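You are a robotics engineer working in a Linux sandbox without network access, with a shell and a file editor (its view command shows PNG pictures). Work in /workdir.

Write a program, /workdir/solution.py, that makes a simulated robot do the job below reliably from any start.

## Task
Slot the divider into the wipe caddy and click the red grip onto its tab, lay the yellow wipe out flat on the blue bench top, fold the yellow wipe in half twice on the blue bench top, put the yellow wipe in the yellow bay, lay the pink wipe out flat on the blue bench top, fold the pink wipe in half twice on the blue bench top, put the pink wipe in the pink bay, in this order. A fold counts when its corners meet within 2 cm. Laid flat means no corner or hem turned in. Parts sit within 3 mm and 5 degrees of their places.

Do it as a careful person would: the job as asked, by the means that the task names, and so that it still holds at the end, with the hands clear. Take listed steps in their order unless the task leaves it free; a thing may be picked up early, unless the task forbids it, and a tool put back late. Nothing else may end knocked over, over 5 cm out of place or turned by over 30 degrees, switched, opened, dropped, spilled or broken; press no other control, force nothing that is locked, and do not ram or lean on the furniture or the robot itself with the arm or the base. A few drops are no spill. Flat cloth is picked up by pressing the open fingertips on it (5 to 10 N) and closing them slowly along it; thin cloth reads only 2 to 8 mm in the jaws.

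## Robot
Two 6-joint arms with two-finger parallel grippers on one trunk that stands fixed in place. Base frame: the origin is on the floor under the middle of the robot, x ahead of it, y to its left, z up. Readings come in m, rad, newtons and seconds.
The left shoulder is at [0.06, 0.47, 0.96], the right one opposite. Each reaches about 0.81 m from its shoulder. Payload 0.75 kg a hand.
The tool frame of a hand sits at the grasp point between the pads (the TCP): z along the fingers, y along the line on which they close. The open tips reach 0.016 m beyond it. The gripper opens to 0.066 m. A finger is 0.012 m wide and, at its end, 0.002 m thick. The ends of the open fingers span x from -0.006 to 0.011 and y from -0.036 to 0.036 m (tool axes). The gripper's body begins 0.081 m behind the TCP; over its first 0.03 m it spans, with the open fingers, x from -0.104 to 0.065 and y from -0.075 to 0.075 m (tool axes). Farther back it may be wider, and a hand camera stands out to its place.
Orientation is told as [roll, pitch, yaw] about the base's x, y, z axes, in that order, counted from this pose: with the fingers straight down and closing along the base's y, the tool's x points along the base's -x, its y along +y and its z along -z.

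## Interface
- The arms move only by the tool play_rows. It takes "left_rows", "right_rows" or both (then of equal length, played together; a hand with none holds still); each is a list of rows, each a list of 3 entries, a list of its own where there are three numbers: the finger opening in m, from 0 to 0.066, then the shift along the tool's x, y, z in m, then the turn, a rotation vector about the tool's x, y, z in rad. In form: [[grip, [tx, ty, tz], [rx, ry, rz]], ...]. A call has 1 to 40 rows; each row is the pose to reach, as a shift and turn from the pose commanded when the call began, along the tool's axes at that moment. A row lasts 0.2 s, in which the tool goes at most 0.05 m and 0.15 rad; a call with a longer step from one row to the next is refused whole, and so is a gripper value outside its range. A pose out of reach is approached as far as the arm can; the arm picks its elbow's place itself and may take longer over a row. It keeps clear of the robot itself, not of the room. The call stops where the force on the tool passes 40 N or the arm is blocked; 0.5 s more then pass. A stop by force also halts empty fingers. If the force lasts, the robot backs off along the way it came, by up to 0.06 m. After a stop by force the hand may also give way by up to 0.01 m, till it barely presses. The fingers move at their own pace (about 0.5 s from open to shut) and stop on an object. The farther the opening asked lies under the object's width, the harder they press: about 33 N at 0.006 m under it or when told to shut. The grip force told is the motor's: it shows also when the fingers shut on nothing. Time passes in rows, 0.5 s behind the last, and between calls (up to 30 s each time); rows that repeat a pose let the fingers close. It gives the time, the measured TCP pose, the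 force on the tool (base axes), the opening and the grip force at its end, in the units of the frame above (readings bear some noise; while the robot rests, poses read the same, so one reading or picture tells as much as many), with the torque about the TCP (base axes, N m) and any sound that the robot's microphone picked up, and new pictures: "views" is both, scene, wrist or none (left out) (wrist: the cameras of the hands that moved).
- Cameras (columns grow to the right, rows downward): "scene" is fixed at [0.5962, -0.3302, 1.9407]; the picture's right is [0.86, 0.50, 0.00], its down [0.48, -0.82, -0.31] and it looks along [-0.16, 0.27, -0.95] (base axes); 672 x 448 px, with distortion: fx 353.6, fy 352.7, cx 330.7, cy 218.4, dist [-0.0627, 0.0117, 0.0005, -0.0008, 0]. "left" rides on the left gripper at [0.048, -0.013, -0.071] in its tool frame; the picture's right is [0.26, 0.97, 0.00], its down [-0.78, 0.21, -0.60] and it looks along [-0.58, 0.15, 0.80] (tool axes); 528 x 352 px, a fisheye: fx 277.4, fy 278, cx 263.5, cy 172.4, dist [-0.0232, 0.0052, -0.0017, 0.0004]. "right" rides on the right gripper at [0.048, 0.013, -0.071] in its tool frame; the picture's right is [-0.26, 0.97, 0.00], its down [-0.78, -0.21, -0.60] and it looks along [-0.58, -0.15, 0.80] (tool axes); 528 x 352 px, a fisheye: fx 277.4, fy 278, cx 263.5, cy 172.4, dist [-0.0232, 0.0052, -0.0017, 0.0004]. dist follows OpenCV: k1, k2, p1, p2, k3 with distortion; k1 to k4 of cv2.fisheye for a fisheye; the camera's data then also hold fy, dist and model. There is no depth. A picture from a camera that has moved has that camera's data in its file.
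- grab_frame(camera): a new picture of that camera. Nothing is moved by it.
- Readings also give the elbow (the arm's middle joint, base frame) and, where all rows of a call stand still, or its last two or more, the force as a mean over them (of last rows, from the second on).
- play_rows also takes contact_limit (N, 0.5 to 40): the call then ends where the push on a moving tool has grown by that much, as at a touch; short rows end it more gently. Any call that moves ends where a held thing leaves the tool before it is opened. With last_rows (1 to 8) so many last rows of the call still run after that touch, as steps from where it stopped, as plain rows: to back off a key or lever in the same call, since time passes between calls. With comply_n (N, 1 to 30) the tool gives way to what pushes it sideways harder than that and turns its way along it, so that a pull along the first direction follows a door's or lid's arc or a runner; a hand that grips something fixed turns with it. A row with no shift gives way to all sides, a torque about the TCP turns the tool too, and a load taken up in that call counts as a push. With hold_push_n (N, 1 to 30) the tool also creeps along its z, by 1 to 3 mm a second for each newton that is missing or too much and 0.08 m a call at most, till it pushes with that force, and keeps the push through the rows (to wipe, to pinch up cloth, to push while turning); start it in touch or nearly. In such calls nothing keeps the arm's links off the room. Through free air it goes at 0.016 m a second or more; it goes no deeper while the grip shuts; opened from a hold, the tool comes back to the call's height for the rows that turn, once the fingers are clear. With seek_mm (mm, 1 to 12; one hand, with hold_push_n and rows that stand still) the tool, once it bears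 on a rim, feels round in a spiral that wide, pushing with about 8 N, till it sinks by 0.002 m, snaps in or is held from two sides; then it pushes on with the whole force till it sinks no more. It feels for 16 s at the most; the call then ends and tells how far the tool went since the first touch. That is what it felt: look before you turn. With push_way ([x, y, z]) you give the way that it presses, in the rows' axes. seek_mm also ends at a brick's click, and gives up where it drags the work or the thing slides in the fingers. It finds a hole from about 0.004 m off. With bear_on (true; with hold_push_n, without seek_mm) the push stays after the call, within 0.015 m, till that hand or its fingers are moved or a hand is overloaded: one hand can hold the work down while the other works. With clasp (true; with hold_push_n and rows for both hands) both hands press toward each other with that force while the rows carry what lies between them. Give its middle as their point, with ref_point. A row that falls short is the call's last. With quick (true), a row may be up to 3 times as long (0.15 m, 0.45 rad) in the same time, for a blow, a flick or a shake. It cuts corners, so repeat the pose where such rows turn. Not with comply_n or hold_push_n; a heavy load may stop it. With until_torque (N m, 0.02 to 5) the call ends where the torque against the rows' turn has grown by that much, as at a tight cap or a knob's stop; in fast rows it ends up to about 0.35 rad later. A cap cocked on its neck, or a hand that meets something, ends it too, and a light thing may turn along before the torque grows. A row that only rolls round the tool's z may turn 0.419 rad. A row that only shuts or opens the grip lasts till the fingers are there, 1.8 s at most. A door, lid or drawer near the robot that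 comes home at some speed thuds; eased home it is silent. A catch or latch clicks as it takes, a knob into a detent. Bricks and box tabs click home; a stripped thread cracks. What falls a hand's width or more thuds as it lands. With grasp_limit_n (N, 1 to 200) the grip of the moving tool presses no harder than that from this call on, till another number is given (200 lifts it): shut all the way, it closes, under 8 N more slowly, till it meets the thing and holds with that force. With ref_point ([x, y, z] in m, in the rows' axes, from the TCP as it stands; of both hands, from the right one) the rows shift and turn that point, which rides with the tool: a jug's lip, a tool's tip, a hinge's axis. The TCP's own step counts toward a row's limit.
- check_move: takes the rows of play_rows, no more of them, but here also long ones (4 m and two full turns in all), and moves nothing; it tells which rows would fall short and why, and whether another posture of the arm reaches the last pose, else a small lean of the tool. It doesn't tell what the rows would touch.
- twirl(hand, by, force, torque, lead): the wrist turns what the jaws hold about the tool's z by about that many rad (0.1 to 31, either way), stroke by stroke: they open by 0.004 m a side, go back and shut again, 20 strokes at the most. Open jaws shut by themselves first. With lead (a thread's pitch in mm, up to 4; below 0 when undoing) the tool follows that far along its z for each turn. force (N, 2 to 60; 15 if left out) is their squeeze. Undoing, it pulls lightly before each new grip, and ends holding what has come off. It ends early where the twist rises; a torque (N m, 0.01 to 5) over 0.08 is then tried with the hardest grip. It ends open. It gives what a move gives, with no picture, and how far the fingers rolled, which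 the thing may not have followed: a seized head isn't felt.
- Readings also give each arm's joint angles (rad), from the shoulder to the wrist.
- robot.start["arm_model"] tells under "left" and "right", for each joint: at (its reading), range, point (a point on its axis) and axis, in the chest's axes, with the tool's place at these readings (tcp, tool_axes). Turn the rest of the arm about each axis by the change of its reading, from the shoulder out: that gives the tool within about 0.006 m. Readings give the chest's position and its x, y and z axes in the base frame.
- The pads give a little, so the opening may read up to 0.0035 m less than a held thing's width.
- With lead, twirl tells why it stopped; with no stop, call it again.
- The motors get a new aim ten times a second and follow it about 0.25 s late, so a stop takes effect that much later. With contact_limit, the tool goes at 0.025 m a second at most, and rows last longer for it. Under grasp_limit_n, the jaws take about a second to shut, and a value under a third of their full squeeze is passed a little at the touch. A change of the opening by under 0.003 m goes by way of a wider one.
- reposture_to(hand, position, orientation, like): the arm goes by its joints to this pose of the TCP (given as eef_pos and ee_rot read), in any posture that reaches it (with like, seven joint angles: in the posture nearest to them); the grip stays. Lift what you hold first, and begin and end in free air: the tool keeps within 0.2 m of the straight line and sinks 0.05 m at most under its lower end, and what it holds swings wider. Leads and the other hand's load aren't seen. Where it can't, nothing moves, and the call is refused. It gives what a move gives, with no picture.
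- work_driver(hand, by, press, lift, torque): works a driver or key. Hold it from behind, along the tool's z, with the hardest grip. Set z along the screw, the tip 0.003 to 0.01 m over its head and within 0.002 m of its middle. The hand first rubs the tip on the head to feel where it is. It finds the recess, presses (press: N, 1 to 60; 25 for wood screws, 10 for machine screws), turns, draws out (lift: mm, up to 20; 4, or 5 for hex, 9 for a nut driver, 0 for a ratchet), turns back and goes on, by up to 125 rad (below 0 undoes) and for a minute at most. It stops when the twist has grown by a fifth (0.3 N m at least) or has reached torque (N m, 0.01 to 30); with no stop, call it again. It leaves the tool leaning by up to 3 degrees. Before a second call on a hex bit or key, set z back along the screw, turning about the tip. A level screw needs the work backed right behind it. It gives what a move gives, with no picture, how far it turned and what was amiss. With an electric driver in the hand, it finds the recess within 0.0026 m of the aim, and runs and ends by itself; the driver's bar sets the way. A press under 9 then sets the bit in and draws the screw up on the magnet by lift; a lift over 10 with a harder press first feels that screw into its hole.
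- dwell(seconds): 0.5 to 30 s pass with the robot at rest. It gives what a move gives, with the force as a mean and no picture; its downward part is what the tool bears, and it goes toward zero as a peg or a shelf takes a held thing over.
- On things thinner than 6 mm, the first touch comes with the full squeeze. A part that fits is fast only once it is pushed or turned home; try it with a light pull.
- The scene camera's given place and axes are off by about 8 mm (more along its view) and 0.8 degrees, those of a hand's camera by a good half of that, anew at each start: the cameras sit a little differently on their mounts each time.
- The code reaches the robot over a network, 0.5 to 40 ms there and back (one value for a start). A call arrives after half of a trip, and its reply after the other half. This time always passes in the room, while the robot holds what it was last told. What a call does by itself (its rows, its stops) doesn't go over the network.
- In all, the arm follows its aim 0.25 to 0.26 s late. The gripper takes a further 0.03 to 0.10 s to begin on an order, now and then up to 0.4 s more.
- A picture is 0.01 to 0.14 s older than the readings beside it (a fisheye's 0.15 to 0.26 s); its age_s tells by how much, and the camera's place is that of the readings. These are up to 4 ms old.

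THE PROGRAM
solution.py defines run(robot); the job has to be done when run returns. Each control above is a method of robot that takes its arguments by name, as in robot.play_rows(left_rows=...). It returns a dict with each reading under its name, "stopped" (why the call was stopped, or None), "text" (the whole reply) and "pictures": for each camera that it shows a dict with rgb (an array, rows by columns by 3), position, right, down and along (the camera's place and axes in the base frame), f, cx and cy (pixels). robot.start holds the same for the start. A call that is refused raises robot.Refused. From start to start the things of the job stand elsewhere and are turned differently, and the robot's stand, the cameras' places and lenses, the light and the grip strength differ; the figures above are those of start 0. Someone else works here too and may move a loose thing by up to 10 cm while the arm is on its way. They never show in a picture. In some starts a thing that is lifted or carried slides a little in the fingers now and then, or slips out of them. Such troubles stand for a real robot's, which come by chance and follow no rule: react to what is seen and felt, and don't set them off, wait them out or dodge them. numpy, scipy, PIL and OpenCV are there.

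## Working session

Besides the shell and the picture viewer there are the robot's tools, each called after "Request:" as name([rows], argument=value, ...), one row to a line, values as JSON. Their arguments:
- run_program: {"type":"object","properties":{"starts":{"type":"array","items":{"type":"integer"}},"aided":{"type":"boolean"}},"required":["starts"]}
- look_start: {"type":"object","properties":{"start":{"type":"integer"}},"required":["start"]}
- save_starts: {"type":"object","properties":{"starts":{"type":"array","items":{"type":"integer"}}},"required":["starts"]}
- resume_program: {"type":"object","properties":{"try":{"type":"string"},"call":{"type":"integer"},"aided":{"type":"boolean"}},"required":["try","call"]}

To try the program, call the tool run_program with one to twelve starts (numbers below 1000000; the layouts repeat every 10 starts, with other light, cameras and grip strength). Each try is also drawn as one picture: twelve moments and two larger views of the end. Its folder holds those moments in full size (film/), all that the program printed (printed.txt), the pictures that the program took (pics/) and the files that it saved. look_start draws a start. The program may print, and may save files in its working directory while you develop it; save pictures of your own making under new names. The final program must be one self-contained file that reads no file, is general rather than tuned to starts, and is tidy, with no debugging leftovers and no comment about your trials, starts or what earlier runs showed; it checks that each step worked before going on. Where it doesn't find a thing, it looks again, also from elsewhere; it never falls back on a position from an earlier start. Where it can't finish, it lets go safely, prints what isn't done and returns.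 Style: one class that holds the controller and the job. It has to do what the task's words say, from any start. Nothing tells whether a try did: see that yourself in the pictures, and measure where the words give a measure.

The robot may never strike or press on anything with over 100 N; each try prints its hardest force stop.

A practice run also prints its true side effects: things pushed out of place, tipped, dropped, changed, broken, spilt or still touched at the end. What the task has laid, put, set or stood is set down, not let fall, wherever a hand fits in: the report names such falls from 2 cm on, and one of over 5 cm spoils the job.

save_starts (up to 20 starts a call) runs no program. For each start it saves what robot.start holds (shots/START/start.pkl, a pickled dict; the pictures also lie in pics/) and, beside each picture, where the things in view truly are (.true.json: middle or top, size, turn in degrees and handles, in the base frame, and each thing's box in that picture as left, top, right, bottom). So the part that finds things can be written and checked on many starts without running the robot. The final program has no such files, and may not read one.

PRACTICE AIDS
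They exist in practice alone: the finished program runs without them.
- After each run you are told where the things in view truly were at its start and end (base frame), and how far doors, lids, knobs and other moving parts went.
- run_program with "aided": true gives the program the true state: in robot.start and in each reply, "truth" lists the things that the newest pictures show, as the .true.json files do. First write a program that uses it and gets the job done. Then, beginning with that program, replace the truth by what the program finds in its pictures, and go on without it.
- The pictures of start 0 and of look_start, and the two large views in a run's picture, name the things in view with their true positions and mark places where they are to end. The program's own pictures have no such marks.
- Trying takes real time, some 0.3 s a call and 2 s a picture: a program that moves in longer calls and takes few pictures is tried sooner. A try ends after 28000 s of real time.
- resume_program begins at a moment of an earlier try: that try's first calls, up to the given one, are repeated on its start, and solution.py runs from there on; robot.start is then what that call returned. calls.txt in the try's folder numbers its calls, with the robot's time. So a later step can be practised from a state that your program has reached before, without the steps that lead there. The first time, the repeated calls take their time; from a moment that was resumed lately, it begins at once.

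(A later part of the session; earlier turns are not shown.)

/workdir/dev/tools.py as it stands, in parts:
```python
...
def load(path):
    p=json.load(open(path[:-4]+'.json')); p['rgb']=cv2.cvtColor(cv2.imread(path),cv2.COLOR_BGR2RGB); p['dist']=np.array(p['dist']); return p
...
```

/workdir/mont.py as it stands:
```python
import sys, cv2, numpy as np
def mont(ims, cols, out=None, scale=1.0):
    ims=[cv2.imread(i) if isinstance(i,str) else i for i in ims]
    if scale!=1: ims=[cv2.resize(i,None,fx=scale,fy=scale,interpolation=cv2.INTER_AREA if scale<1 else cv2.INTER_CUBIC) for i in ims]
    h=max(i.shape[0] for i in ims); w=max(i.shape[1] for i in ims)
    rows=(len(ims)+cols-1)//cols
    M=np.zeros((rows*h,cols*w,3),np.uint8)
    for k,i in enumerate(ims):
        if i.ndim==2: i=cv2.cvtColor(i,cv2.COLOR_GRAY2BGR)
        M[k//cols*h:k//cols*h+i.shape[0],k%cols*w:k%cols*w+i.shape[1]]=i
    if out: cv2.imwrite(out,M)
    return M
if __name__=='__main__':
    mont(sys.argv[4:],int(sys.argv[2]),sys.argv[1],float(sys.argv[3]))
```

```bash
cd /workdir; cat dev/cloth.py dev/harness.py dev/expb.py dev/exp6.py
```

```text
    # ------------------------------------------------------------ holding a wipe

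    def wipe_mask(self, view, z=BENCH_Z + WIPE_THICKNESS):
        """Where the wipe covers the level map, or None."""
        label = placed(self.caddy, rectangle([LABEL_X[self.colour], 0, 0], *np.add(LABEL_SIZE, 0.03)))
        mask = to_map(view, getattr(view, self.colour), z) & ~map_polygon(label)
        found = blobs(shrunk(grown(mask & map_polygon(outline_of(self.bench, np.add(BENCH_SIZE, 0.1))), 1), 1), 800)
        return ndimage.binary_fill_holes(found[0]) if found else None

    def holds(self, hand):
        return self.grip[hand] == 0 and self.opening(hand) > 0.0005

    def sight(self, hand, point, out, edge=False, layers=1):
        """Where a hand's camera sees the corner, or the edge, of the wipe that is expected at a point; or None."""
        view = self.look(hand)
        points = map_points(np.argwhere(to_map(view, getattr(view, self.colour), BENCH_Z + layers * WIPE_THICKNESS)))
        ahead, aside = ((points - point) @ rot_z(out))[:, :2].T
        near = (np.abs(ahead) < 0.024) & (np.abs(aside) < (0.008 if edge else 0.02))
        if near.sum() < 12 or ahead[near].max() > 0.02:
            log('not sighted', hand, near.sum())
            return None
        front = near & (ahead > ahead[near].max() - 0.003)
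        seen = point + rot_z(out) @ [ahead[front].mean() + 0.002, 0 if edge else aside[front].mean(), 0]
        log('sight', hand, (1000 * (seen - point)[:2]).round(0), 'truth', nearest(self, seen))
        return seen

    def pinch_pose(self, hand, point, out, inset, layers, yaws):
        """The pose with one fingertip on the wipe, inset from a point of its border, and one on the bench; or None."""
        middle = at(point, BENCH_Z + (layers - 0.6) * WIPE_THICKNESS / 2) + (PINCH_GAP - inset) / 2 * way(out)
        tilt = turn(layers * WIPE_THICKNESS / inset * way(out + np.pi / 2))
        options = []
        for yaw in yaws:
            pose = self.stance(hand, middle, yaw, level=True)
            if pose is not None:
                pose = middle - TIP * (tilt @ pose[1])[:, 2], tilt @ pose[1]
                room = min(self.clearance({hand: (pose[0] + lift * UP, pose[1]), OTHER[hand]: self.target(OTHER[hand])})
                           for lift in (0, 0.05))
                log('room', hand, round(yaw, 2), round(room, 4))
                if room > -0.008:
                    options.append((abs(wrap(yaw - self.bearing(hand, middle))) + 60 * max(0.02 - room, 0), pose))
        return min(options, key=lambda option: option[0])[1] if options else None

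    def pinch(self, hand, point, out, inset=0.019, layers=1, edge=False, yaw=None):
        """Presses the open fingertips down across the wipe's border, closes them slowly and lifts a little."""
        yaws = (out + np.pi / 2, out - np.pi / 2) if yaw is None else (yaw,)
        pose = self.pinch_pose(hand, point, out, inset, layers, yaws)
        if pose is None:
            return False
        self.swing({hand: (pose[0] + 0.05 * UP, pose[1])}, grips={hand: 0.05}, floor=GRIP_TOP + 0.04)
        self.anchor(hand)
        point = self.sight(hand, point, out, edge, layers)
        pose = None if point is None else self.pinch_pose(hand, point, out, inset, layers, [self.yaw(hand)])
        if pose is None:
            return False
        (position, axes), width = pose, inset + PINCH_GAP
        self.glide({hand: [(position + 0.04 * UP, axes), pose]}, grips={hand: width}, speed=0.06)
        self.play({hand: [self.goal[hand]] * 2}, pushes={hand: [PINCH_PUSH / 2, PINCH_PUSH]}, hold=1)
        log('down', (1000 * (self.pose(hand)[0] - position)).round(1))
        steps = np.linspace(0, 1, 6)[1:]
        self.play({hand: [self.joints(hand, position - t * width / 2 * way(out), axes) for t in steps]},
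                  grips={hand: width * (1 - steps)}, pushes={hand: PINCH_PUSH})
        self.shift(hand, 0.015 * UP - 0.003 * way(out), speed=0.06)
        log('pinched', self.opening(hand)); self.look(hand); log(nearest(self, self.tip(hand)), self.tip(hand))
        return self.holds(hand)

    def let_go(self, outs, stroke=0.024):
        """Opens the fingers a little, strokes what they held flat toward these headings and lifts the hands."""
        self.set_grip({hand: self.opening(hand) + 0.011 for hand in outs})
        poses = {hand: self.target(hand) for hand in outs}
        self.glide({hand: [(position + stroke * way(outs[hand]), axes)] for hand, (position, axes) in poses.items()}, speed=0.04)
        self.carry({hand: [np.r_[self.tip(hand) + 0.07 * UP, self.yaw(hand)]] for hand in outs})

    # ------------------------------------------------------------ folding

    def turn_over(self, goals, layers, height, edge=False):
        """Carries what the hands hold in an arc onto points of the wipe's border, given with their ways out and yaws."""
        def resting(hand, point):
            return at(point, BENCH_Z + 0.004 + 2 * layers * WIPE_THICKNESS) - PINCH_DEPTH * way(goals[hand][1])

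        routes = {}
        for hand, (point, out, yaw) in goals.items():
            start, end = np.r_[self.tip(hand), self.yaw(hand)], np.r_[resting(hand, point), yaw]
            end[3] = start[3] + wrap(yaw - start[3])
            routes[hand] = [start + (end - start) * (t / 2 + (1 - np.cos(np.pi * t)) / 4) + [0, 0, height * np.sin(np.pi * t), 0]
                            for t in np.linspace(0, 0.84, 8)[1:]]
            routes[hand][-1][3] = end[3]
        self.carry(routes, speed=0.1, hold=2)
        if not all(self.holds(hand) for hand in goals):
            return False
        for hand, (point, out, yaw) in goals.items():
            seen = self.sight(hand, point, out, edge, layers)
            end = np.r_[resting(hand, point if seen is None else seen), yaw]
            routes[hand] = [end + [0, 0, 0.018, 0], end]
        self.carry(routes, speed=0.06, hold=1)
        held = all(self.holds(hand) for hand in goals)
        for hand in goals: self.look(hand)
        self.let_go({hand: out for hand, (_, out, _) in goals.items()})
        for hand in goals: self.anchor(hand); self.look(hand)
        return held

    def fold_first(self, square):
        """Both hands lay the far corners on the near ones."""
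        ends = {"left": (2, 3), "right": (1, 0)}
        for hand, (far, _) in ends.items():
            if not self.pinch(hand, square.corners[far], square.outs[far], yaw=square.outs[far] - SIDE[hand] * np.pi / 2):
                return False
        return self.turn_over({hand: (square.corners[near], square.outs[near], square.outs[near] + SIDE[hand] * np.pi / 2)
                               for hand, (_, near) in ends.items()}, 1, 0.10)

    def fold_second(self, strip):
        """The left hand lays the left end on the right one."""
        a, b = strip.corners[[3, 2]]
        if not self.pinch("left", (a + b) / 2, heading(b - a) + np.pi / 2, 0.022, 2, True, heading(b - a)):
            return False
        shift = np.clip(0.0 - strip.corners[0, 1], 0.04, 0.10)
        self.carry({"left": [np.r_[self.tip("left") + [0, shift, 0.02], self.yaw("left")]]}, speed=0.08)
        mask = self.wipe_mask(self.look("scene"))
        a, b = [max(tips_of(mask), key=lambda tip: tip.point @ way(out)).point for out in strip.outs[:2]]
        log('ends', a, b, truth(self))
        return self.turn_over({"left": ((a + b) / 2, heading(b - a) - np.pi / 2, heading(b - a))}, 2, 0.09, True)

    def stow(self, pack):
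        """The right hand takes the folded wipe by its open end and lays it in its bay."""
        a, b = pack.corners[:2]
        if not self.pinch("right", (a + b) / 2, heading(b - a) - np.pi / 2, 0.028, 4, True, heading(b - a)):
            return False
        yaw, length = self.caddy[2], pack.sides[[1, 3]].mean() - 0.02
        self.carry({"right": [np.r_[self.tip("right") + [0, 0.06, 0.09], self.yaw("right")],
                              np.r_[self.tip("right") + [0, 0.06, length + 0.07], yaw]]})
        self.look('right'); log('hang', rel(self, 'right', truth(self, 'scene')), self.opening('right'))
        run = [(0.07, length + 0.075), (0.07, length + 0.015), (0.03, length - 0.012), (-0.02, 0.07), (-0.048, 0.03), (-0.05, 0.012)]
        route = [np.r_[placed(self.caddy, [BAY_X[self.colour], y, CADDY_FLOOR + z]), yaw] for y, z in run]
        self.carry({"right": route[:1]}, hold=3)
        self.carry({"right": route[1:]}, speed=0.07, hold=1)
        held = self.holds("right"); self.look('right')
        self.let_go({"right": yaw - np.pi / 2}, 0.01)
        return held


# ================================================================ development harness
import os, pickle, time, json
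np.set_printoptions(precision=4, suppress=True, linewidth=220)


class Spy:
    def __init__(self, robot):
        self._r, self.start, self.Refused, self.n, self.truth, self.t = robot, robot.start, robot.Refused, 0, {}, 0
        self.f = open('log.txt', 'w'); self.job = None; self.t0 = time.time()
        self.note(robot.start)

    def note(self, reply):
        for t in reply.get('truth') or []:
            self.truth[t['name']] = t
        self.t = reply.get('time', self.t)

    def __getattr__(self, name):
        def call(**kw):
            reply = getattr(self._r, name)(**kw)
            self.n += 1
            self.note(reply)
            if reply.get('stopped'):
                log('STOP', reply['stopped'])
            extra = [l for l in reply['text'].split('\n') if not l.startswith(('time', 'left', 'right', 'chest', 'taken', 'stopped', 'stops so'))]
            if extra: log('TEXT', extra)
            return reply
        return call


def log(*a):
    print('[%d %.0fs %.0fr]' % (SPY.n, SPY.t, time.time() - SPY.t0), *a, file=SPY.f, flush=True)


def checkpoint(job, name):
    state = {k: v for k, v in job.__dict__.items() if k not in ('robot', 'reply') and not callable(v)}
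    pickle.dump((SPY.n, state), open('ck_%d.pkl' % SPY.n, 'wb'))
    log('CHECKPOINT', name)


def keep(name, thing):
    os.makedirs('dbg', exist_ok=True)
    pickle.dump(thing, open('dbg/%03d_%s.pkl' % (SPY.n, name), 'wb'))


def start_job(robot, cls):
    global SPY
    SPY = Spy(robot)
    if 'arm_model' in robot.start and robot.start['time'] < 0.01:
        job = cls(SPY)
    else:
        job = cls.__new__(cls)
        words = open('/workdir/resume.txt').read().split()
        n, state = pickle.load(open(words[0], 'rb'))
        job.__dict__.update(state); job.robot, job.reply = SPY, robot.start; SPY.n = n
        job.__dict__.setdefault('trays', {})
        if len(words) > 1:
            SPY.n = int(words[1])
            for h in HANDS:
                job.goal[h], job.lag[h], job.push[h] = job.read_joints(h) + job.offset[h], SAG.copy(), 0.0
                job.grip[h] = job.opening(h) if job.opening(h) > 0.009 else 0.0
                job.anchor(h)
    look = job.look
    def logged_look(camera):
        view = look(camera)
        keep(camera, dict(lens=view.lens, place=view.place, axes=view.axes, truth=dict(SPY.truth), caddy=job.caddy, bench=job.bench,
                          pose={h: job.pose(h) for h in HANDS}, opening={h: job.opening(h) for h in HANDS}))
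        return view
    job.look = logged_look
    play = job.play
    def logged_play(paths, *a, **k):
        r = play(paths, *a, **k)
        with open('plays.pkl', 'ab') as f:
            for h in paths:
                pickle.dump((SPY.n, h, job.read_joints(h), job.goal[h] - job.offset[h] - job.lag[h], job.goal[h] - job.offset[h], job.reply[h + '_wrist_force'], job.reply[h + '_moment'], k.get('hold', 0), r), f)
        return r
    job.play = logged_play
    return job


def corners(job, colour):
    job.look('scene')
    t = SPY.truth[colour + ' wipe']
    log(colour, t['own_corners'], t.get('lies_open'), t.get('top_z'))
    return np.array(t['own_corners'])


def peer(job, h, mid, height=0.22):
    p = at(mid, BENCH_Z + height); b = job.bearing(h, p)
    for back in np.arange(0, 0.3, 0.02):
        pos = p - back * way(b)
        axes = attitude(b, np.arctan2(back + 0.03, height + 0.07) - 0.25)
        if job.reaches(h, pos, axes, 0.015): break
    job.swing({h: (pos, axes)}, grips={h: OPEN}, hold=2)
    return job.look(h)


def overview(job, h, colour):
    job.park([h])
    C = corners(job, colour)
    peer(job, h, np.array(SPY.truth[colour + ' wipe']['centre']))
    return C


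def catch(job, h, corner, out, inset=0.025, gap=0.005, tilt=0.06, push=7, pics=True, rows=4):
    """Edge catch: the outer finger stands on the bench beyond the corner."""
    width = inset + gap
    middle = at(corner, BENCH_Z) + (gap - width / 2) * way(out)
    b = job.bearing(h, middle); yaw = b + wrap(out + np.pi / 2 - b, np.pi)
    pose = job.stance(h, middle, yaw, level=True)
    axes = turn(tilt * way(out + np.pi / 2)) @ pose[1]
    pose = middle + 0.0005 * UP - TIP * axes[:, 2], axes
    job.swing({h: (pose[0] + 0.04 * UP, axes)}, grips={h: width}, floor=0.82)
    job.anchor(h)
    job.move(h, pose[0], speed=0.06)
    job.play({h: [job.goal[h]] * 2}, pushes={h: [push / 2, push]}, hold=1)
    p, R = job.pose(h)
    msg = 'catch %s in %.3f gap %.3f tilt %.2f: err %s real tilt %.3f lean %.2f F %s' % (h, inset, gap, tilt, (1000 * (p - pose[0])).round(1), -R[2, 1] * np.sign(R[:, 1] @ way(out)), np.arccos(-R[2, 2]), job.reply[h + '_wrist_force'])
    if pics: job.look(h)
    job.set_grip({h: 0}, rows=rows)
    o = job.opening(h)
    job.move(h, pose[0] + 0.035 * UP, speed=0.06, hold=1)
    log(msg, 'open', o, job.opening(h))
    if pics: job.look(h)
    return job.holds(h)


def facing(toward, lean, roll=0.0):
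    return attitude(toward, lean) @ rot_z(roll)


def watch(job, h, point, toward, back=0.2, lean=1.0, roll=0.0):
    """Puts the camera so that point is in the open part of its picture."""
    axes = facing(toward, lean, roll)
    ray = axes @ unit([-0.2, 0, 1.0])
    pos = point - back * ray - axes @ job.mount[h][0]
    assert job.reaches(h, pos, axes), (pos, job.joints(h, pos, axes))
    job.swing({h: (pos, axes)}, grips={h: OPEN}, hold=2)
    return job.look(h)


def side_pose(job, h, tip, lean, roll=0.0):
    axes = attitude(job.bearing(h, tip), lean) @ rot_z(roll)
    return tip - TIP * axes[:, 2], axes


def gaze(job, h, point, back=0.25, lean=1.0):
    """Camera on the arm's plane, back from the point."""
    axes = attitude(job.bearing(h, point), lean)
    ray = axes @ unit([-0.3, 0, 1.0])
    pos = point - back * ray - axes @ (job.mount[h][0] * [1, 0, 1])
    assert job.reaches(h, pos, axes), (pos, job.joints(h, pos, axes))
    job.swing({h: (pos, axes)}, grips={h: OPEN}, hold=2)
    return job.look(h)


def heap_grasp(job, h, colour):
    v = job.look('scene'); m = job.wipe_mask(v, colour, BENCH_Z + 0.03)
    depth = cv2.distanceTransform(np.uint8(m), cv2.DIST_L2, 5)
    p = map_points(np.unravel_index(np.argmax(depth), depth.shape), 0.752)
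    pose = job.stance(h, p, job.bearing(h, p))
    job.swing({h: (pose[0] + 0.1 * UP, pose[1])}, grips={h: 0.05})
    job.move(h, pose[0], speed=0.1)
    job.set_grip({h: 0}, rows=3)
    job.shift(h, 0.1 * UP)
    log('heap', job.opening(h))


def rel(job, h, C):
    return (1000 * (C - job.tip(h))).round(0).astype(int).tolist()




def truth(job, camera=None):
    if camera: job.look(camera)
    return np.array(SPY.truth[job.colour + ' wipe']['own_corners'])


def nearest(job, p):
    C = truth(job); k = np.argmin(np.linalg.norm((C - p)[:, :2], axis=1))
    return k, (1000 * (C[k] - at(p, BENCH_Z))).round(0)


def state(job, name):
    C = truth(job, 'scene'); t = SPY.truth[job.colour + ' wipe']
    log('STATE', name, t['own_corners'], 'open', t['lies_open'], 'top', t['top_z'], 'sides', np.linalg.norm(C - np.roll(C, 1, 0), axis=1).round(3))
    return C


def shape(job, name):
    job.park(); C = state(job, name)
    q = quad_of(job.wipe_mask(job.look('scene')))
    log('QUAD', None if q is None else (q.corners[:, :2].round(3).tolist(), 'sides', (1000 * q.sides).round(0), 'gaps', (1000 * q.gaps).round(0), 'bends', (1000 * q.bends).round(0)))
    checkpoint(job, name)
    return q


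def run(robot):
    job = start_job(robot, WipeJob)
    q = shape(job, 'flat')
    if not job.fold_first(q): return
    q = shape(job, 'strip')
    if not job.fold_second(q): return
    q = shape(job, 'pack')
    job.stow(q); job.park(); state(job, 'stowed')
```

```bash
cd /workdir; ls runs/022_start7 | head -30; cat dev/cloth_old.py dev/exp5.py dev/expf.py; cat dev/off.py dev/multi.py
```

```text
calls.txt
ck_24.pkl
ck_58.pkl
ck_80.pkl
dbg
film
film.png
log.txt
pics
plays.pkl
printed.txt
solution.py

    # ------------------------------------------------------------ handling a wipe

    def wipe_mask(self, view, colour, z=BENCH_Z + 0.003):
        """Where the wipe covers the level map, or None."""
        mask = to_map(view, getattr(view, colour), z) & map_polygon(placed(self.bench, rectangle([0, 0, 0], 0.7, 1.4)))
        mask &= ~map_polygon(placed(self.caddy, rectangle([LABEL_X[colour], 0, 0], *np.add(LABEL_SIZE, 0.03))))
        found = blobs(shrunk(grown(mask, 1), 1), 800)
        return ndimage.binary_fill_holes(found[0]) if found else None

    def pinch_options(self, hand, mask, point, width=PINCH_WIDTH):
        """Ways to set both fingertips on the cloth near a point, as (cost, middle, yaw, pose)."""
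        depth = cv2.distanceTransform(np.uint8(mask), cv2.DIST_L2, 5) * CELL
        middles = map_points(map_cells(point) + np.moveaxis(np.indices((81, 81)), 0, -1).reshape(-1, 2) - 40)
        away = np.linalg.norm(middles - at(point, BENCH_Z), axis=1)
        options = []
        for yaw in self.bearing(hand, point) + np.radians(np.arange(-135, 136, 15)):
            half = way(yaw + np.pi / 2) * width / 2
            inside = np.min([map_at(depth, middles + side * half) for side in (-1, 0, 1)], 0)
            costs = away + 4 * np.maximum(0.007 - inside, 0) + (inside <= 0)
            middle = middles[np.argmin(costs)]
            pose = self.stance(hand, middle, yaw, level=True)
            if pose is not None and self.clearance({hand: pose}) > 0.005:
                lean = np.arccos(np.clip(-pose[1][2, 2], -1, 1))
                options.append((costs.min() + 0.02 * lean ** 2 + 0.001 * (yaw - self.bearing(hand, point)) ** 2,
                                middle, yaw, pose))
        return sorted(options, key=lambda option: option[0])

    def pinch(self, poses, width=PINCH_WIDTH, push=PINCH_PUSH):
        """Presses the open fingertips on the cloth, closes them and lifts a little. Gives the hands that hold."""
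        self.swing({hand: (position + 0.06 * UP, axes) for hand, (position, axes) in poses.items()},
                   grips=dict.fromkeys(poses, width))
        for hand in poses:
            self.anchor(hand)
        self.glide({hand: [pose] for hand, pose in poses.items()}, speed=0.08)
        self.play({hand: [self.goal[hand]] * 2 for hand in poses}, pushes=dict.fromkeys(poses, [push / 2, push]), hold=1)
        for h in poses: log('down', h, (1000 * (self.pose(h)[0] - poses[h][0])).round(1), self.reply[h + '_wrist_force'], 'roll %.0f lean %.2f' % (1000 * self.pose(h)[1][2, 1], np.arccos(-poses[h][1][2, 2] * 0.999999))); self.look(h)
        self.set_grip(dict.fromkeys(poses, 0.0), rows=6)
        self.glide({hand: [(position + 0.035 * UP, axes)] for hand, (position, axes) in poses.items()}, speed=0.06, hold=1)
        for h in poses: log('pinched', h, self.opening(h)); self.look(h)
        return [hand for hand in poses if self.holds(hand)]

    def holds(self, hand):
        return self.grip[hand] == 0 and self.opening(hand) > 0.0007

    def let_go(self, hands, width=PINCH_WIDTH):
        self.set_grip(dict.fromkeys(hands, width), rows=4)
        self.carry({hand: [np.r_[self.tip(hand) + 0.07 * UP, self.yaw(hand)]] for hand in hands})

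    def trail(self, ends, yaws, toward, length, rest=0.003):
        """Lays out what hangs from the hands: it touches down at length from their ends, and they draw back."""
        shape = [(length + 0.03, length + 0.03), (0.04, 0.045), (0.008, max(rest, 0.035)), (0.0, rest)]
        routes = {hand: [np.r_[at(ends[hand], BENCH_Z + height) + out * way(toward), yaws[hand]] for out, height in shape]
                  for hand in ends}
        self.carry({hand: route[:1] for hand, route in routes.items()}, hold=3)
        log('hang', {h: self.opening(h) for h in ends}); corners(self, self.colour)
        return self.carry({hand: route[1:] for hand, route in routes.items()}, speed=0.11, hold=1)

    def lay_by_both(self, middle, length, span=None, toward=0.0):
        """Lifts what both hands hold, turns their line across the way toward and lays it out from middle."""
        tips = {hand: self.tip(hand) for hand in HANDS}
        line, centre = (tips["left"] - tips["right"]) * [1, 1, 0], (tips["left"] + tips["right"]) / 2
        span = span or np.linalg.norm(line)
        spin = wrap(np.pi / 2 + wrap(toward, np.pi) - heading(line))
        top = at(middle, BENCH_Z + length + 0.03) + (length + 0.03) * way(toward)
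        sides = {"left": 0.5, "right": -0.5}
        routes = {hand: [np.r_[at(centre + t * (top - centre), centre[2] + np.sqrt(t) * (top - centre)[2])
                               + sides[hand] * (np.linalg.norm(line) * (1 - t) + t * span) * way(heading(line) + t * spin),
                               self.yaw(hand) + t * spin] for t in np.linspace(0, 1, 7)[1:]] for hand in HANDS}
        self.carry(routes)
        across = way(heading(line) + spin)
        self.trail({hand: middle + sides[hand] * span * across for hand in HANDS},
                   {hand: routes[hand][-1][3] for hand in HANDS}, toward, length)


def run(robot):
    job = start_job(robot, WipeJob)
    if job.caddy is None:
        for h in HANDS: job.anchor(h)
        job.calibrate(job.survey()); checkpoint(job, 'calibrated')
    job.colour = 'yellow'; job.inward = {}
    job.site = np.array([max(job.bench[0] - 0.275, 0.25), job.bench[1] - 0.035, BENCH_Z])
    job.grab_heap('left', job.wipe_mask(job.look('scene'), BENCH_Z + 0.03))
    job.trail_by_one('left')
    tip = job.farthest_tip([job.tip('left')]); log(tip)
    if not job.catch('right', tip.point, tip.out): return
    span = job.stretch(0.0)
    job.trail_by_both(span - 0.01, 0.0, 0.27, 0.19, 0.05)
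    held = [job.tip(h) for h in HANDS]
    job.let_go(['left']); job.park(['left'])
    checkpoint(job, 'second')
    tip = job.farthest_tip(held); log(tip)
    if not job.catch('left', tip.point, tip.out): return
    span = job.stretch(np.pi)
    job.trail_by_both(span - 0.003, np.pi, 0.29, 0.275, 0.004)
    job.let_go(HANDS); job.park()
    state(job, 'laid')
    checkpoint(job, 'laid')


def vcatch(job, h, corner, out, yaw, inset=0.025, gap=0.007, tilt=0.07, push=7, slide=1.0, lift=0.02):
    middle = at(corner, BENCH_Z + 0.0005) + (gap - inset) / 2 * way(out)
    axes = turn(tilt * way(out + np.pi / 2)) @ job.stance(h, middle, yaw, level=True)[1]
    pos = middle - TIP * axes[:, 2]
    job.swing({h: (pos + 0.04 * UP, axes)}, grips={h: inset + gap}, floor=0.84)
    job.anchor(h)
    job.move(h, pos, speed=0.06)
    job.play({h: [job.goal[h]] * 2}, pushes={h: [push / 2, push]}, hold=1)
    log('down err', (1000 * (job.pose(h)[0] - pos)).round(1))
    end = pos - slide * (inset + gap) / 2 * way(out)
    job.play({h: [job.joints(h, p, axes) for p in np.linspace(pos, end, 6)[1:]]}, grips={h: np.linspace(inset + gap, 0, 6)[1:]}, pushes={h: push})
    log('shut err', (1000 * (job.pose(h)[0] - end)).round(1), job.opening(h))
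    job.move(h, end + lift * UP - lift * 0.5 * way(out), speed=0.06, hold=1)
    job.look(h)
    log('caught', job.opening(h), rel(job, h, truth(job)))


def arc(job, ends, yaws, height, rest=0.006, n=8):
    routes = {}
    for h in ends:
        a, ya = job.tip(h), job.yaw(h)
        routes[h] = []
        for t in np.linspace(0, 1, n + 1)[1:]:
            s = (1 - np.cos(np.pi * t)) / 2 * 0.5 + t * 0.5
            p = a + s * (at(ends[h], BENCH_Z + rest) - a) + height * np.sin(np.pi * t) * UP
            routes[h].append(np.r_[p, ya + t * wrap(yaws[h] - ya)])
    job.carry(routes, speed=0.1, hold=1)



def trial(job, h, k, inset, gap=0.007, dz=0.0022, push=7, slide=1.0, rows=5, pat=True):
    tilt = dz / (inset + gap)
    C = truth(job, 'scene'); out = heading(C[k] - C[(k + 2) % 4]); yaw = out + SIDE[h] * np.pi / 2 * (1 if k in (0, 3) else -1)
    d0 = np.linalg.norm((C[k] - C[(k + 2) % 4])[:2]); z0 = C[k][2] - BENCH_Z
    middle = at(C[k], BENCH_Z + 0.0005) + (gap - inset) / 2 * way(out)
    axes = turn(tilt * way(out + np.pi / 2)) @ job.stance(h, middle, yaw, level=True)[1]
    pos = middle - TIP * axes[:, 2]
    job.swing({h: (pos + 0.02 * UP, axes)}, grips={h: inset + gap}, floor=None if np.linalg.norm(job.target(h)[0] - pos) < 0.1 else 0.85)
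    job.move(h, pos, speed=0.06)
    job.play({h: [job.goal[h]] * 2}, pushes={h: [push / 2, push]}, hold=1)
    e = 1000 * (job.pose(h)[0] - pos)
    end = pos - slide * (inset + gap) / 2 * way(out)
    job.play({h: [job.joints(h, p, axes) for p in np.linspace(pos, end, rows + 1)[1:]]}, grips={h: np.linspace(inset + gap, 0, rows + 1)[1:]}, pushes={h: push})
    job.move(h, end + 0.015 * UP + 0.004 * way(out), speed=0.06, hold=1)
    job.look(h); D = truth(job); p, R = job.pose(h); tip = p + TIP * R[:, 2]
    msg = 'k%d in %d gap %d dz %.1f push %d slide %.1f z0 %.0f | err %.1f z %.1f | open %.1f out %.0f up %.0f reach %.0f' % (
        k, 1000 * inset, 1000 * gap, 1000 * dz, push, slide, 1000 * z0, e @ way(out), e[2], 1000 * job.opening(h), 1000 * (D[k] - tip) @ way(out), 1000 * (D[k] - tip)[2],
        1000 * (np.linalg.norm(tip - D[(k + 2) % 4]) - d0))
    job.move(h, end + 0.006 * UP + 0.008 * way(out), speed=0.06)
    job.set_grip({h: 0.012})
    job.shift(h, (inset + 0.004) * way(out), speed=0.04)
    job.shift(h, 0.03 * UP, hold=2)
    job.look(h); D = truth(job)
    msg += ' | after: diag %.0f (%.0f) z %.0f' % (1000 * np.linalg.norm((D[k] - D[(k + 2) % 4])[:2]), 1000 * d0, 1000 * (D[k][2] - BENCH_Z))
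    if pat and D[k][2] > BENCH_Z + 0.003:
        job.move(h, at(D[k], pos[2] + 0.02) - 0.003 * way(out), grip=0.004)
        job.shift(h, -0.019 * UP, speed=0.06); job.play({h: [job.goal[h]] * 2}, pushes={h: 4}, hold=1); job.shift(h, 0.02 * UP)
        D = truth(job, 'scene')
        msg += ' | pat: diag %.0f z %.0f' % (1000 * np.linalg.norm((D[k] - D[(k + 2) % 4])[:2]), 1000 * (D[k][2] - BENCH_Z))
    log(msg)
import sys; sys.path.insert(0,'/workdir/dev')
from show import *
exec(open('/workdir/solution.py').read())
def log(*a): print(*a)
def J(ck):
    job=WipeJob.__new__(WipeJob); job.__dict__.update(pickle.load(open('/workdir/runs/'+ck+'.pkl','rb'))[1]); return job
import sys; sys.path.insert(0,'/workdir/dev')
from show import *
# multi.py cols scale cam first[-last] runs... ; rows = runs
cols,scale,cam=int(sys.argv[1]),float(sys.argv[2]),sys.argv[3]
a,b=(sys.argv[4].split('-')+['99999'])[:2]
ims=[]
for run in sys.argv[5:]:
    for f in sorted(glob.glob('/workdir/runs/%s/dbg/*.pkl'%run),key=lambda f:int(f.split('/')[-1].split('_')[0])):
        n,c=f.split('/')[-1][:-4].split('_',1)
        if c not in cam.split(',') or not int(a)<=int(n)<=int(b): continue
        v=D(f); im=bgr(v).copy()
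        if os.environ.get('T'):
            for col in os.environ['T'].split(','):
                t=v.d['truth'].get(col+' wipe')
                for k,p in enumerate(t['own_corners']): cv2.circle(im,tuple(np.int32(project(v,np.array(p))).tolist()),6,[(0,0,255),(0,255,0),(255,0,0),(255,255,255)][k],1)
        if os.environ.get('C'):
            x0,x1,y0,y1=map(int,os.environ['C'].split(',')); im=im[y0:y1,x0:x1].copy()
        if os.environ.get('F'): im=im[::-1,::-1].copy()
        text(im,run.split('start')[1]+':'+n); ims.append(im)
mont(ims,cols,'/workdir/v/m.png',scale)
```

```bash
cd /workdir; awk '/handling a wipe|holding a wipe/{f=1} /development harness/{f=0} f' runs/022_start7/solution.py | tee dev/spread_old.py; cat dev/show.py; cat shots/0/*scene*.true.json | head -c 5000
```

```text
    # ------------------------------------------------------------ holding a wipe

    def wipe_mask(self, view, z=BENCH_Z + 0.002, least=800):
        """Where the wipe covers the level map, or None."""
        mask = to_map(view, getattr(view, self.colour), z) & map_polygon(placed(self.bench, rectangle([0, 0, 0], 0.7, 1.4)))
        mask &= ~map_polygon(placed(self.caddy, rectangle([LABEL_X[self.colour], 0, 0], *np.add(LABEL_SIZE, 0.03))))
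        found = blobs(shrunk(grown(mask, 1), 1), least)
        return ndimage.binary_fill_holes(found[0]) if found else None

    def holds(self, hand):
        return self.grip[hand] == 0 and self.opening(hand) > 0.0007

    def catch_pose(self, hand, corner, out, inset=CATCH_INSET):
        """The pose with one fingertip on a corner of the wipe and the other on the bench beyond it, or None."""
        middle = at(corner, BENCH_Z + 0.0005) + (CATCH_GAP - inset) / 2 * way(out)
        options = []
        for yaw in (out + np.pi / 2, out - np.pi / 2):
            pose = self.stance(hand, middle, yaw, level=True)
            if pose is not None:
                axes = turn(CATCH_TILT * way(out + np.pi / 2)) @ pose[1]
                pose = middle - TIP * axes[:, 2], axes
                others = {OTHER[hand]: self.target(OTHER[hand])}
                room = min(self.clearance({hand: (pose[0] + lift * UP, axes), **others}) for lift in (0, 0.05))
                if room > 0.005:
                    options.append((abs(wrap(yaw - self.bearing(hand, middle))) + 40 * max(0.04 - room, 0), pose))
        return min(options, key=lambda option: option[0])[1] if options else None

    def catch(self, hand, corner, out, inset=CATCH_INSET):
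        """Presses the fingertips down across a corner, closes them slowly and lifts it a little."""
        pose = self.catch_pose(hand, corner, out, inset)
        if pose is None:
            log('no catch pose', hand, corner, out)
            return False
        self.swing({hand: (pose[0] + 0.05 * UP, pose[1])}, grips={hand: OPEN}, floor=BENCH_Z + 0.11)
        self.anchor(hand)
        view = self.look(hand)
        points = map_points(np.argwhere(to_map(view, getattr(view, self.colour), BENCH_Z + 0.002)))
        points = points[np.linalg.norm(points - at(corner, BENCH_Z), axis=1) < 0.022]
        ahead = (points - corner) @ way(out)
        if len(points) < 15 or ahead.max() > 0.018:
            log('corner not there', len(points))
            return False
        seen = points[ahead > ahead.max() - 0.003].mean(0) + 0.002 * way(out)
        log('catch', hand, 'scene->wrist', (1000 * (seen - corner)[:2]).round(0), 'truth', nearest(self, seen))
        pose = self.catch_pose(hand, seen, out, inset) or pose
        self.glide({hand: [(pose[0] + 0.03 * UP, pose[1]), pose]}, grips={hand: inset + CATCH_GAP}, speed=0.06)
        self.play({hand: [self.goal[hand]] * 2}, pushes={hand: [PINCH_PUSH / 2, PINCH_PUSH]}, hold=1)
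        self.set_grip({hand: 0.0}, rows=4)
        self.move(hand, pose[0] + 0.035 * UP, speed=0.06)
        self.inward[hand] = wrap(out + np.pi - self.yaw(hand))
        log('caught', self.opening(hand))
        return self.holds(hand)

    def grab_heap(self, hand, mask):
        """Takes the wipe where it is thickest."""
        depth = cv2.distanceTransform(np.uint8(mask), cv2.DIST_L2, 5)
        point = map_points(np.unravel_index(np.argmax(depth), depth.shape), BENCH_Z + 0.012)
        position, axes = self.stance(hand, point, self.bearing(hand, point))
        self.swing({hand: (position + 0.1 * UP, axes)}, grips={hand: 0.05})
        self.move(hand, position, speed=0.1)
        self.set_grip({hand: 0.0}, rows=3)
        self.shift(hand, 0.1 * UP)
        self.inward[hand] = None
        log('heap', self.opening(hand))
        return self.holds(hand)

    def let_go(self, hands, width=0.035):
        self.set_grip(dict.fromkeys(hands, width), rows=4)
        self.carry({hand: [np.r_[self.tip(hand) + 0.07 * UP, self.yaw(hand)]] for hand in hands})

    def hang_length(self, hand):
        """How far the wipe hangs below a hand, as the other hand's camera sees it."""
        other, top = OTHER[hand], self.tip(hand)
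        axes = attitude(self.bearing(other, top), 1.1)
        self.swing({other: (top - 0.23 * UP + axes @ [0.05, 0, -0.24], axes)}, grips={other: OPEN}, hold=2)
        view = self.look(other)
        found = blobs(getattr(view, self.colour), 1500)
        self.park([other])
        if not found:
            return None
        seen = rays(view, np.argwhere(found[0])[:, ::-1])
        ahead = unit((top - view.place) * [1, 1, 0])
        return top[2] - view.place[2] - np.percentile(seen[:, 2] / (seen @ ahead), 0.05) * ((top - view.place) @ ahead)

    def farthest_tip(self, held):
        """The tip of the wipe's outline that lies farthest from the held points."""
        mask = self.wipe_mask(self.look("scene"))
        tips = [] if mask is None else tips_of(mask)
        tips = [tip for tip in tips if min(np.linalg.norm((tip.point - p)[:2]) for p in held) > 0.1]
        return max(tips, default=None,
                   key=lambda tip: min(np.linalg.norm((tip.point - p)[:2]) for p in held) - 0.03 * abs(tip.angle - np.pi / 2))

    def trail_by_one(self, hand):
        """Lifts the wipe with one hand and draws it out across the bench, so that its lowest corner trails."""
        top = at(self.shoulder[hand] + [0.26, -0.30 * SIDE[hand], 0], BENCH_Z + 0.47)
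        yaw = self.bearing(hand, top)
        self.carry({hand: [np.r_[at(self.tip(hand), top[2] - 0.1), self.yaw(hand)], np.r_[top, yaw]]})
        length = self.hang_length(hand)
        log('length', length, rel(self, hand, truth(self)))
        if length is None:
            return False
        start = self.site + [0.11, -0.12 * SIDE[hand], length]
        run = np.array([[-0.02, 0.04], [0, 0.015], [0.12, -0.03], [0.30, max(0.06 - length, -0.22)]])
        run[3, 0] = 0.09 - run[3, 1]
        route = [np.r_[start + [0, SIDE[hand] * along, rise], yaw] for along, rise in run]
        self.carry({hand: route[:1]}, hold=3)
        self.carry({hand: route[1:]}, speed=0.12)
        return self.holds(hand)

    def pair_marks(self, middle, span, toward):
        """Fingertips and yaws with which the two hands hold an edge across the way toward."""
        marks = {}
        for hand in HANDS:
            inward = heading(way(toward) - [0, SIDE[hand], 0])
            yaw = 0.0 if self.inward[hand] is None else inward - self.inward[hand]
            marks[hand] = np.r_[middle + [0, SIDE[hand] * span / 2, 0], yaw]
        return marks

    def stretch(self, toward):
        """Lifts the wipe with both hands, turns it across the bench and pulls until it is taut. Gives the span."""
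        tips = {hand: self.tip(hand) for hand in HANDS}
        line, centre = (tips["left"] - tips["right"]) * [1, 1, 0], (tips["left"] + tips["right"]) / 2
        span, top = np.linalg.norm(line) - 0.02, self.site + [0.15, 0, 0.32]
        ends = self.pair_marks(top, span, toward)
        routes = {hand: [] for hand in HANDS}
        for t in np.linspace(0, 1, 7)[1:]:
            across = way(heading(line) + t * wrap(np.pi / 2 - heading(line)))
            middle = at(centre + t * (top - centre), centre[2] + np.sqrt(t) * (top - centre)[2])
            for hand in HANDS:
                yaws = [wrap(yaw - self.bearing(hand, top)) for yaw in (self.yaw(hand), ends[hand][3])]
                routes[hand].append(np.r_[middle + SIDE[hand] * span / 2 * across,
                                          self.bearing(hand, top) + yaws[0] + t * (yaws[1] - yaws[0])])
        self.carry(routes)
        while all(self.holds(hand) for hand in HANDS):
            span += 0.015
            self.carry({hand: [mark] for hand, mark in self.pair_marks(top, span, toward).items()})
            ends = [position + TIP * axes[:, 2] for position, axes in map(self.pose, HANDS)]
            reached = np.linalg.norm(ends[0] - ends[1])
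            log('span %.3f reached %.4f' % (span, reached), self.reply['left_wrist_force'][1], self.reply['right_wrist_force'][1])
            if reached < span - 0.009 or span > 1.42 * WIPE:
                return reached
        return None

    def trail_by_both(self, span, toward, longest, shortest, rest):
        """Lays out what hangs between the hands, its lowest part ending toward that heading from them."""
        end = self.site + [0 if toward == 0 else WIPE + 0.04, 0, 0]
        shallow = 0.05 + 2 * (longest - shortest)
        run = [(shortest + shallow + 0.01, longest + 0.03), (shortest + shallow, longest), (shortest - 0.01, shortest - 0.025),
               (0.04, 0.045), (0.008, max(rest, 0.03)), (0.0, rest)]
        marks = [self.pair_marks(end + out * way(toward) + height * UP, span, toward) for out, height in run]
        self.carry({hand: [marks[0][hand]] for hand in HANDS}, hold=4)
        log('hang', (truth(self, 'scene') - end).round(3).tolist())
        self.carry({hand: [mark[hand] for mark in marks[1:]] for hand in HANDS}, speed=0.11, hold=1)
        return all(self.holds(hand) for hand in HANDS)


import sys,os; sys.path.insert(0,'/workdir/dev')
from tools import *
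def D(f):
    d=pickle.load(open(f,'rb')); v=make_view(d['lens']); v.place,v.axes=d['place'],d['axes']; v.d=d; return v
def crop_scene(v,im,s=1):
    b=v.d['bench']; P=placed(b,[[-0.33,-0.35,0.74],[0.3,-0.35,0.74],[0.3,0.62,0.74],[-0.33,0.62,0.74]])
    return im
def top(v,z=BENCH_Z,x=(0.15,0.85),y=(-0.35,0.7),px=0.002):
    xs=np.arange(x[1],x[0],-px); ys=np.arange(y[1],y[0],-px)
    P=np.stack(list(np.meshgrid(xs,ys,indexing='ij'))+[np.full((len(xs),len(ys)),z)],-1)
    q=project(v,P).astype(np.float32)
    return cv2.remap(bgr(v),q,None,cv2.INTER_CUBIC)
if __name__=='__main__':
    # show.py run cols scale sel...
    run,cols,scale=sys.argv[1],int(sys.argv[2]),float(sys.argv[3])
    fs=sorted(glob.glob('/workdir/runs/%s/dbg/*.pkl'%run))
    fs=[f for f in fs if f.split('_')[-1][:-4] in('scene','left','right')]
    sel=sys.argv[4:]
    def ok(n):
        for s in sel:
            if '-' in s:
                a,b=s.split('-')
                if int(a)<=n<=int(b or 99999): return True
            elif int(s)==n: return True
    ims=[]
    for f in fs:
        n=int(f.split('/')[-1].split('_')[0])
        if not ok(n) or ('scene' in f and 'w' in os.environ.get('ONLY','')): continue
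        v=D(f)
        im=top(v) if 'scene' in f else bgr(v)
        im=cv2.resize(im,(528,352)); text(im,f.split('/')[-1][:-4]); ims.append(im)
    mont(ims,cols,'/workdir/v/m.png',scale)cat: 'shots/0/*scene*.true.json': No such file or directory
```

View /workdir/start0/pics/000_scene.png

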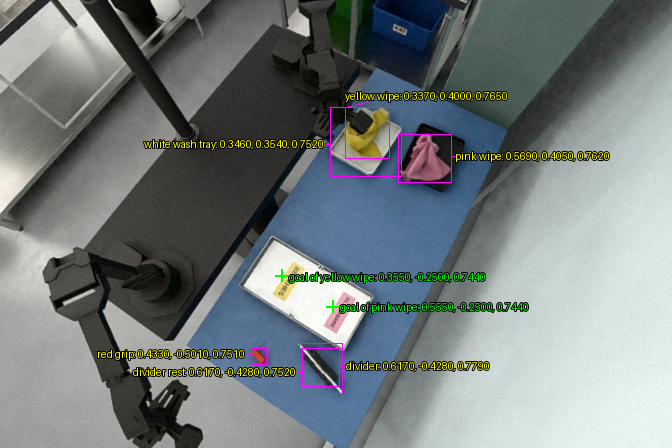

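```bash
cd /workdir; ls shots/0 shots/0/pics; python3 - <<'E'
import json,glob
for s in range(10):
    f=glob.glob('shots/%d/pics/*scene*.true.json'%s)[0]
    T=json.load(open(f))['things']
    if s==0:
        for t in T: print(t)
    print(s,[(t['name'],t.get('centre'),t.get('turn_deg', t.get('turn'))) for t in T if any(k in t['name'] for k in('divider','grip','caddy'))])
E
cat dev/tools.py
```

```text
shots/0:
pics
start.pkl

shots/0/pics:
000_left.json
000_left.png
000_left.true.json
000_right.json
000_right.png
000_right.true.json
000_scene.json
000_scene.png
000_scene.true.json
{'name': 'divider', 'centre': [0.617, -0.428, 0.779], 'size': [0.192, 0.004, 0.066], 'yaw': -16.0, 'tilt': 0, 'foot_top_z': [0.746, 0.812], 'box': [299, 343, 342, 393]}
{'name': 'red grip', 'centre': [0.433, -0.501, 0.751], 'size': [0.05, 0.018, 0.022], 'yaw': -13.0, 'tilt': 0, 'foot_top_z': [0.74, 0.762], 'box': [251, 348, 266, 364]}
{'name': 'yellow wipe', 'centre': [0.337, 0.4, 0.765], 'corners': [[0.435, 0.328, 0.754], [0.368, 0.501, 0.763], [0.25, 0.416, 0.775], [0.306, 0.287, 0.777]], 'top_z': 0.821, 'own_corners': [[0.321, 0.513, 0.741], [0.325, 0.408, 0.745], [0.435, 0.328, 0.754], [0.25, 0.416, 0.775]], 'lies_open': 0.28, 'box': [345, 107, 389, 158]}
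{'name': 'blue bench top', 'top': [0.51, 0.05, 0.74], 'size': [1.29, 0.59], 'yaw': -90.0}
{'name': 'yellow bay', 'top': [0.355, -0.25, 0.744], 'size': [0.19, 0.188], 'yaw': -90.0}
{'name': 'pink wipe', 'centre': [0.569, 0.405, 0.762], 'corners': [[0.682, 0.417, 0.745], [0.54, 0.501, 0.754], [0.515, 0.291, 0.777], [0.564, 0.277, 0.758]], 'top_z': 0.798, 'own_corners': [[0.605, 0.476, 0.745], [0.536, 0.43, 0.745], [0.515, 0.291, 0.777], [0.682, 0.417, 0.745]], 'lies_open': 0.27, 'box': [398, 134, 451, 182]}
{'name': 'pink bay', 'top': [0.555, -0.25, 0.744], 'size': [0.19, 0.188], 'yaw': -90.0}
{'name': 'white wash tray', 'centre': [0.346, 0.354, 0.752], 'size': [0.24, 0.19, 0.025], 'yaw': -92.0, 'tilt': 0, 'foot_top_z': [0.74, 0.765], 'box': [330, 107, 401, 176]}
{'name': 'divider rest', 'centre': [0.617, -0.428, 0.752], 'size': [0.12, 0.044, 0.024], 'yaw': -16.0, 'tilt': 0, 'foot_top_z': [0.74, 0.764], 'box': [302, 348, 339, 386]}
0 [('divider', [0.617, -0.428, 0.779], None), ('red grip', [0.433, -0.501, 0.751], None), ('divider rest', [0.617, -0.428, 0.752], None)]
1 [('divider', [0.543, -0.45, 0.779], None), ('red grip', [0.417, -0.503, 0.751], None), ('wipe caddy', [0.455, -0.25, 0.76], None)]
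2 [('divider', [0.445, -0.375, 0.779], None), ('red grip', [0.424, -0.472, 0.751], None), ('wipe caddy', [0.505, -0.2, 0.76], None)]
3 [('divider', [0.585, -0.442, 0.779], None), ('red grip', [0.467, -0.509, 0.751], None), ('wipe caddy', [0.455, -0.25, 0.76], None)]
4 [('divider', [0.583, -0.476, 0.779], None), ('red grip', [0.46, -0.543, 0.751], None), ('wipe caddy', [0.405, -0.3, 0.76], None), ('divider rest', [0.583, -0.476, 0.752], None)]
5 [('divider', [0.63, -0.44, 0.779], None), ('red grip', [0.361, -0.435, 0.751], None)]
6 [('divider', [0.428, -0.441, 0.779], None), ('red grip', [0.26, -0.413, 0.751], None), ('wipe caddy', [0.455, -0.25, 0.76], None)]
7 [('divider', [0.628, -0.429, 0.779], None), ('red grip', [0.444, -0.522, 0.751], None)]
8 [('divider', [0.674, -0.324, 0.779], None), ('red grip', [0.362, -0.406, 0.751], None)]
9 [('divider', [0.584, -0.412, 0.779], None), ('red grip', [0.348, -0.039, 0.751], None), ('divider rest', [0.584, -0.412, 0.752], None)]
import sys,pickle,json,glob; sys.path.insert(0,'/workdir'); sys.path.insert(0,'/workdir/dev')
exec(open('/workdir/dev/const.py').read()); exec(open('/workdir/dev/geo.py').read()); exec(open('/workdir/dev/vis.py').read())
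from mont import mont
np.set_printoptions(precision=4,suppress=True,linewidth=200)
def poly(im,view,P,col=(0,255,0),s=1,closed=True):
    P=np.array(P,float); n=len(P)
    for i in range(n if closed else n-1):
        q=project(view,np.linspace(P[i],P[(i+1)%n],30))
        cv2.polylines(im,[np.int32(np.clip((q+0.5)*s-0.5,-5000,5000)*16)],False,col,1,cv2.LINE_AA,4)
def dots(im,q,col=(0,0,255),s=1,r=1):
    for p in np.reshape(q,(-1,2)): cv2.circle(im,tuple(np.int32(np.clip((p+0.5)*s-0.5,-5000,5000)*16).tolist()),int(r*16),col,-1,cv2.LINE_AA,4)
def bgr(pic,s=1):
    pic=getattr(pic,'lens',pic)
    im=cv2.cvtColor(pic['rgb'],cv2.COLOR_RGB2BGR)
    return im if s==1 else cv2.resize(im,None,fx=s,fy=s,interpolation=cv2.INTER_CUBIC)
def load(path):
    p=json.load(open(path[:-4]+'.json')); p['rgb']=cv2.cvtColor(cv2.imread(path),cv2.COLOR_BGR2RGB); p['dist']=np.array(p['dist']); return p
def text(im,t,y=14,col=(0,0,255)): cv2.putText(im,str(t),(4,y),0,0.5,col,1,cv2.LINE_AA)
```

```bash
cd /workdir; python3 - <<'E'
import json,glob
for s in range(10):
    T={}
    for f in glob.glob('shots/%d/pics/*.true.json'%s):
        for t in json.load(open(f))['things']: T[t['name']]=t
    print(s,[(t['name'][:9],t.get('centre',t.get('top'))[:2],t.get('yaw')) for n,t in sorted(T.items()) if any(k in t['name'] for k in('grip','caddy','tray')) or n=='divider'])
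print(T['wipe caddy'] if 'wipe caddy' in T else T.keys())
E
ls runs/020_start0/dbg; cat runs/020_start0/log.txt | head -20
```

```text
0 [('divider', [0.617, -0.428], -16.0), ('red grip', [0.433, -0.501], -13.0), ('white was', [0.346, 0.354], -92.0)]
1 [('black was', [0.498, 0.059], -142.0), ('divider', [0.543, -0.45], 6.0), ('red grip', [0.417, -0.503], -1.0), ('white was', [0.343, 0.409], -81.0), ('wipe cadd', [0.455, -0.25], -90.0)]
2 [('black was', [0.465, 0.099], -10.0), ('divider', [0.445, -0.375], -23.0), ('red grip', [0.424, -0.472], 1.0), ('white was', [0.399, 0.481], -102.0), ('wipe cadd', [0.505, -0.2], -90.0)]
3 [('black was', [0.593, 0.298], -84.0), ('divider', [0.585, -0.442], 3.0), ('red grip', [0.467, -0.509], -137.0), ('white was', [0.34, 0.378], -99.0), ('wipe cadd', [0.455, -0.25], -90.0)]
4 [('black was', [0.54, 0.304], -78.0), ('divider', [0.583, -0.476], 24.0), ('red grip', [0.46, -0.543], 81.0), ('white was', [0.296, 0.408], -92.0), ('wipe cadd', [0.405, -0.3], -90.0)]
5 [('black was', [0.715, 0.304], -81.0), ('divider', [0.63, -0.44], 34.0), ('red grip', [0.361, -0.435], 133.0), ('white was', [0.404, 0.373], -93.0)]
6 [('black was', [0.58, 0.304], -91.0), ('divider', [0.428, -0.441], -30.0), ('red grip', [0.26, -0.413], -92.0), ('white was', [0.351, 0.427], -88.0), ('wipe cadd', [0.455, -0.25], -90.0)]
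7 [('black was', [0.67, 0.303], -83.0), ('divider', [0.628, -0.429], 9.0), ('red grip', [0.444, -0.522], 74.0), ('white was', [0.35, 0.426], -85.0)]
8 [('black was', [0.637, 0.432], -96.0), ('divider', [0.674, -0.324], -20.0), ('red grip', [0.362, -0.406], -18.0), ('white was', [0.4, 0.545], -90.0)]
9 [('black was', [0.643, 0.042], 163.0), ('divider', [0.584, -0.412], 16.0), ('red grip', [0.348, -0.039], 154.0), ('white was', [0.353, 0.472], -75.0)]
dict_keys(['divider', 'red grip', 'yellow wipe', 'blue bench top', 'yellow bay', 'pink wipe', 'pink bay', 'white wash tray', 'black wash tray', 'divider rest'])
004_scene.pkl
006_right.pkl
008_right.pkl
010_right.pkl
012_right.pkl
014_right.pkl
017_left.pkl
019_left.pkl
021_left.pkl
023_left.pkl
025_scene.pkl
031_scene.pkl
033_scene.pkl
035_scene.pkl
037_scene.pkl
039_scene.pkl
041_scene.pkl
044_right.pkl
046_scene.pkl
052_scene.pkl
054_left.pkl
056_scene.pkl
061_left.pkl
064_left.pkl
068_right.pkl
069_scene.pkl
072_right.pkl
073_scene.pkl
076_right.pkl
077_scene.pkl
080_right.pkl
081_scene.pkl
084_right.pkl
085_scene.pkl
[24 48s 38r] CHECKPOINT calibrated
[29 57s 52r] heap 0.0031
[31 61s 64r] yellow [[0.278, 0.243, 1.026], [0.321, 0.187, 0.99], [0.312, 0.129, 1.106], [0.24, 0.235, 1.163]] 0.12 1.255
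[31 61s 64r] rel [[-22, 43, -204], [21, -13, -240], [12, -71, -124], [-60, 35, -67]]
[33 62s 67r] yellow [[0.279, 0.241, 1.025], [0.314, 0.173, 0.991], [0.318, 0.132, 1.105], [0.239, 0.236, 1.163]] 0.13 1.255
[33 62s 67r] rel [[-21, 41, -205], [14, -27, -239], [18, -68, -125], [-61, 36, -67]]
[35 63s 71r] yellow [[0.283, 0.246, 1.026], [0.312, 0.185, 0.991], [0.313, 0.133, 1.104], [0.239, 0.235, 1.164]] 0.13 1.255
[35 63s 71r] rel [[-17, 46, -204], [12, -15, -239], [13, -67, -126], [-61, 35, -66]]
[37 64s 75r] yellow [[0.28, 0.246, 1.026], [0.317, 0.184, 0.991], [0.312, 0.132, 1.105], [0.239, 0.235, 1.164]] 0.13 1.255
[37 64s 75r] rel [[-20, 46, -204], [17, -16, -239], [12, -68, -125], [-61, 35, -66]]
[39 65s 78r] yellow [[0.281, 0.245, 1.026], [0.315, 0.181, 0.991], [0.313, 0.132, 1.105], [0.239, 0.235, 1.164]] 0.13 1.256
[39 65s 78r] rel [[-19, 45, -204], [15, -19, -239], [13, -68, -125], [-61, 35, -66]]
[41 66s 81r] yellow [[0.282, 0.245, 1.026], [0.314, 0.182, 0.991], [0.313, 0.133, 1.105], [0.239, 0.235, 1.164]] 0.12 1.256
[41 66s 81r] rel [[-18, 45, -204], [14, -18, -239], [13, -67, -125], [-61, 35, -66]]
[46 78s 115r] yellow [[0.281, 0.244, 1.027], [0.314, 0.181, 0.991], [0.313, 0.131, 1.105], [0.239, 0.234, 1.164]] 0.13 1.256
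[52 93s 140r] yellow [[0.358, 0.083, 0.76], [0.339, 0.035, 0.742], [0.495, 0.016, 0.741], [0.452, 0.106, 0.741]] 0.29 0.796
[55 103s 146r] CHECKPOINT strip
[63 121s 168r] catch left in 0.025 gap 0.007 tilt 0.07: err [-0.1  0.2 -0.3] real tilt 0.072 lean 0.07 F [-5.5, 8.4, 14.1] open 0.002 0.002
[69 135s 194r] yellow [[0.259, 0.282, 0.976], [0.299, 0.199, 1.232], [0.257, 0.165, 1.067], [0.362, 0.193, 0.847]] 0.14 1.243
[69 135s 194r] spin 0 [[-41, 82, -254], [-1, -1, 2], [-43, -35, -163], [62, -7, -383]]
```

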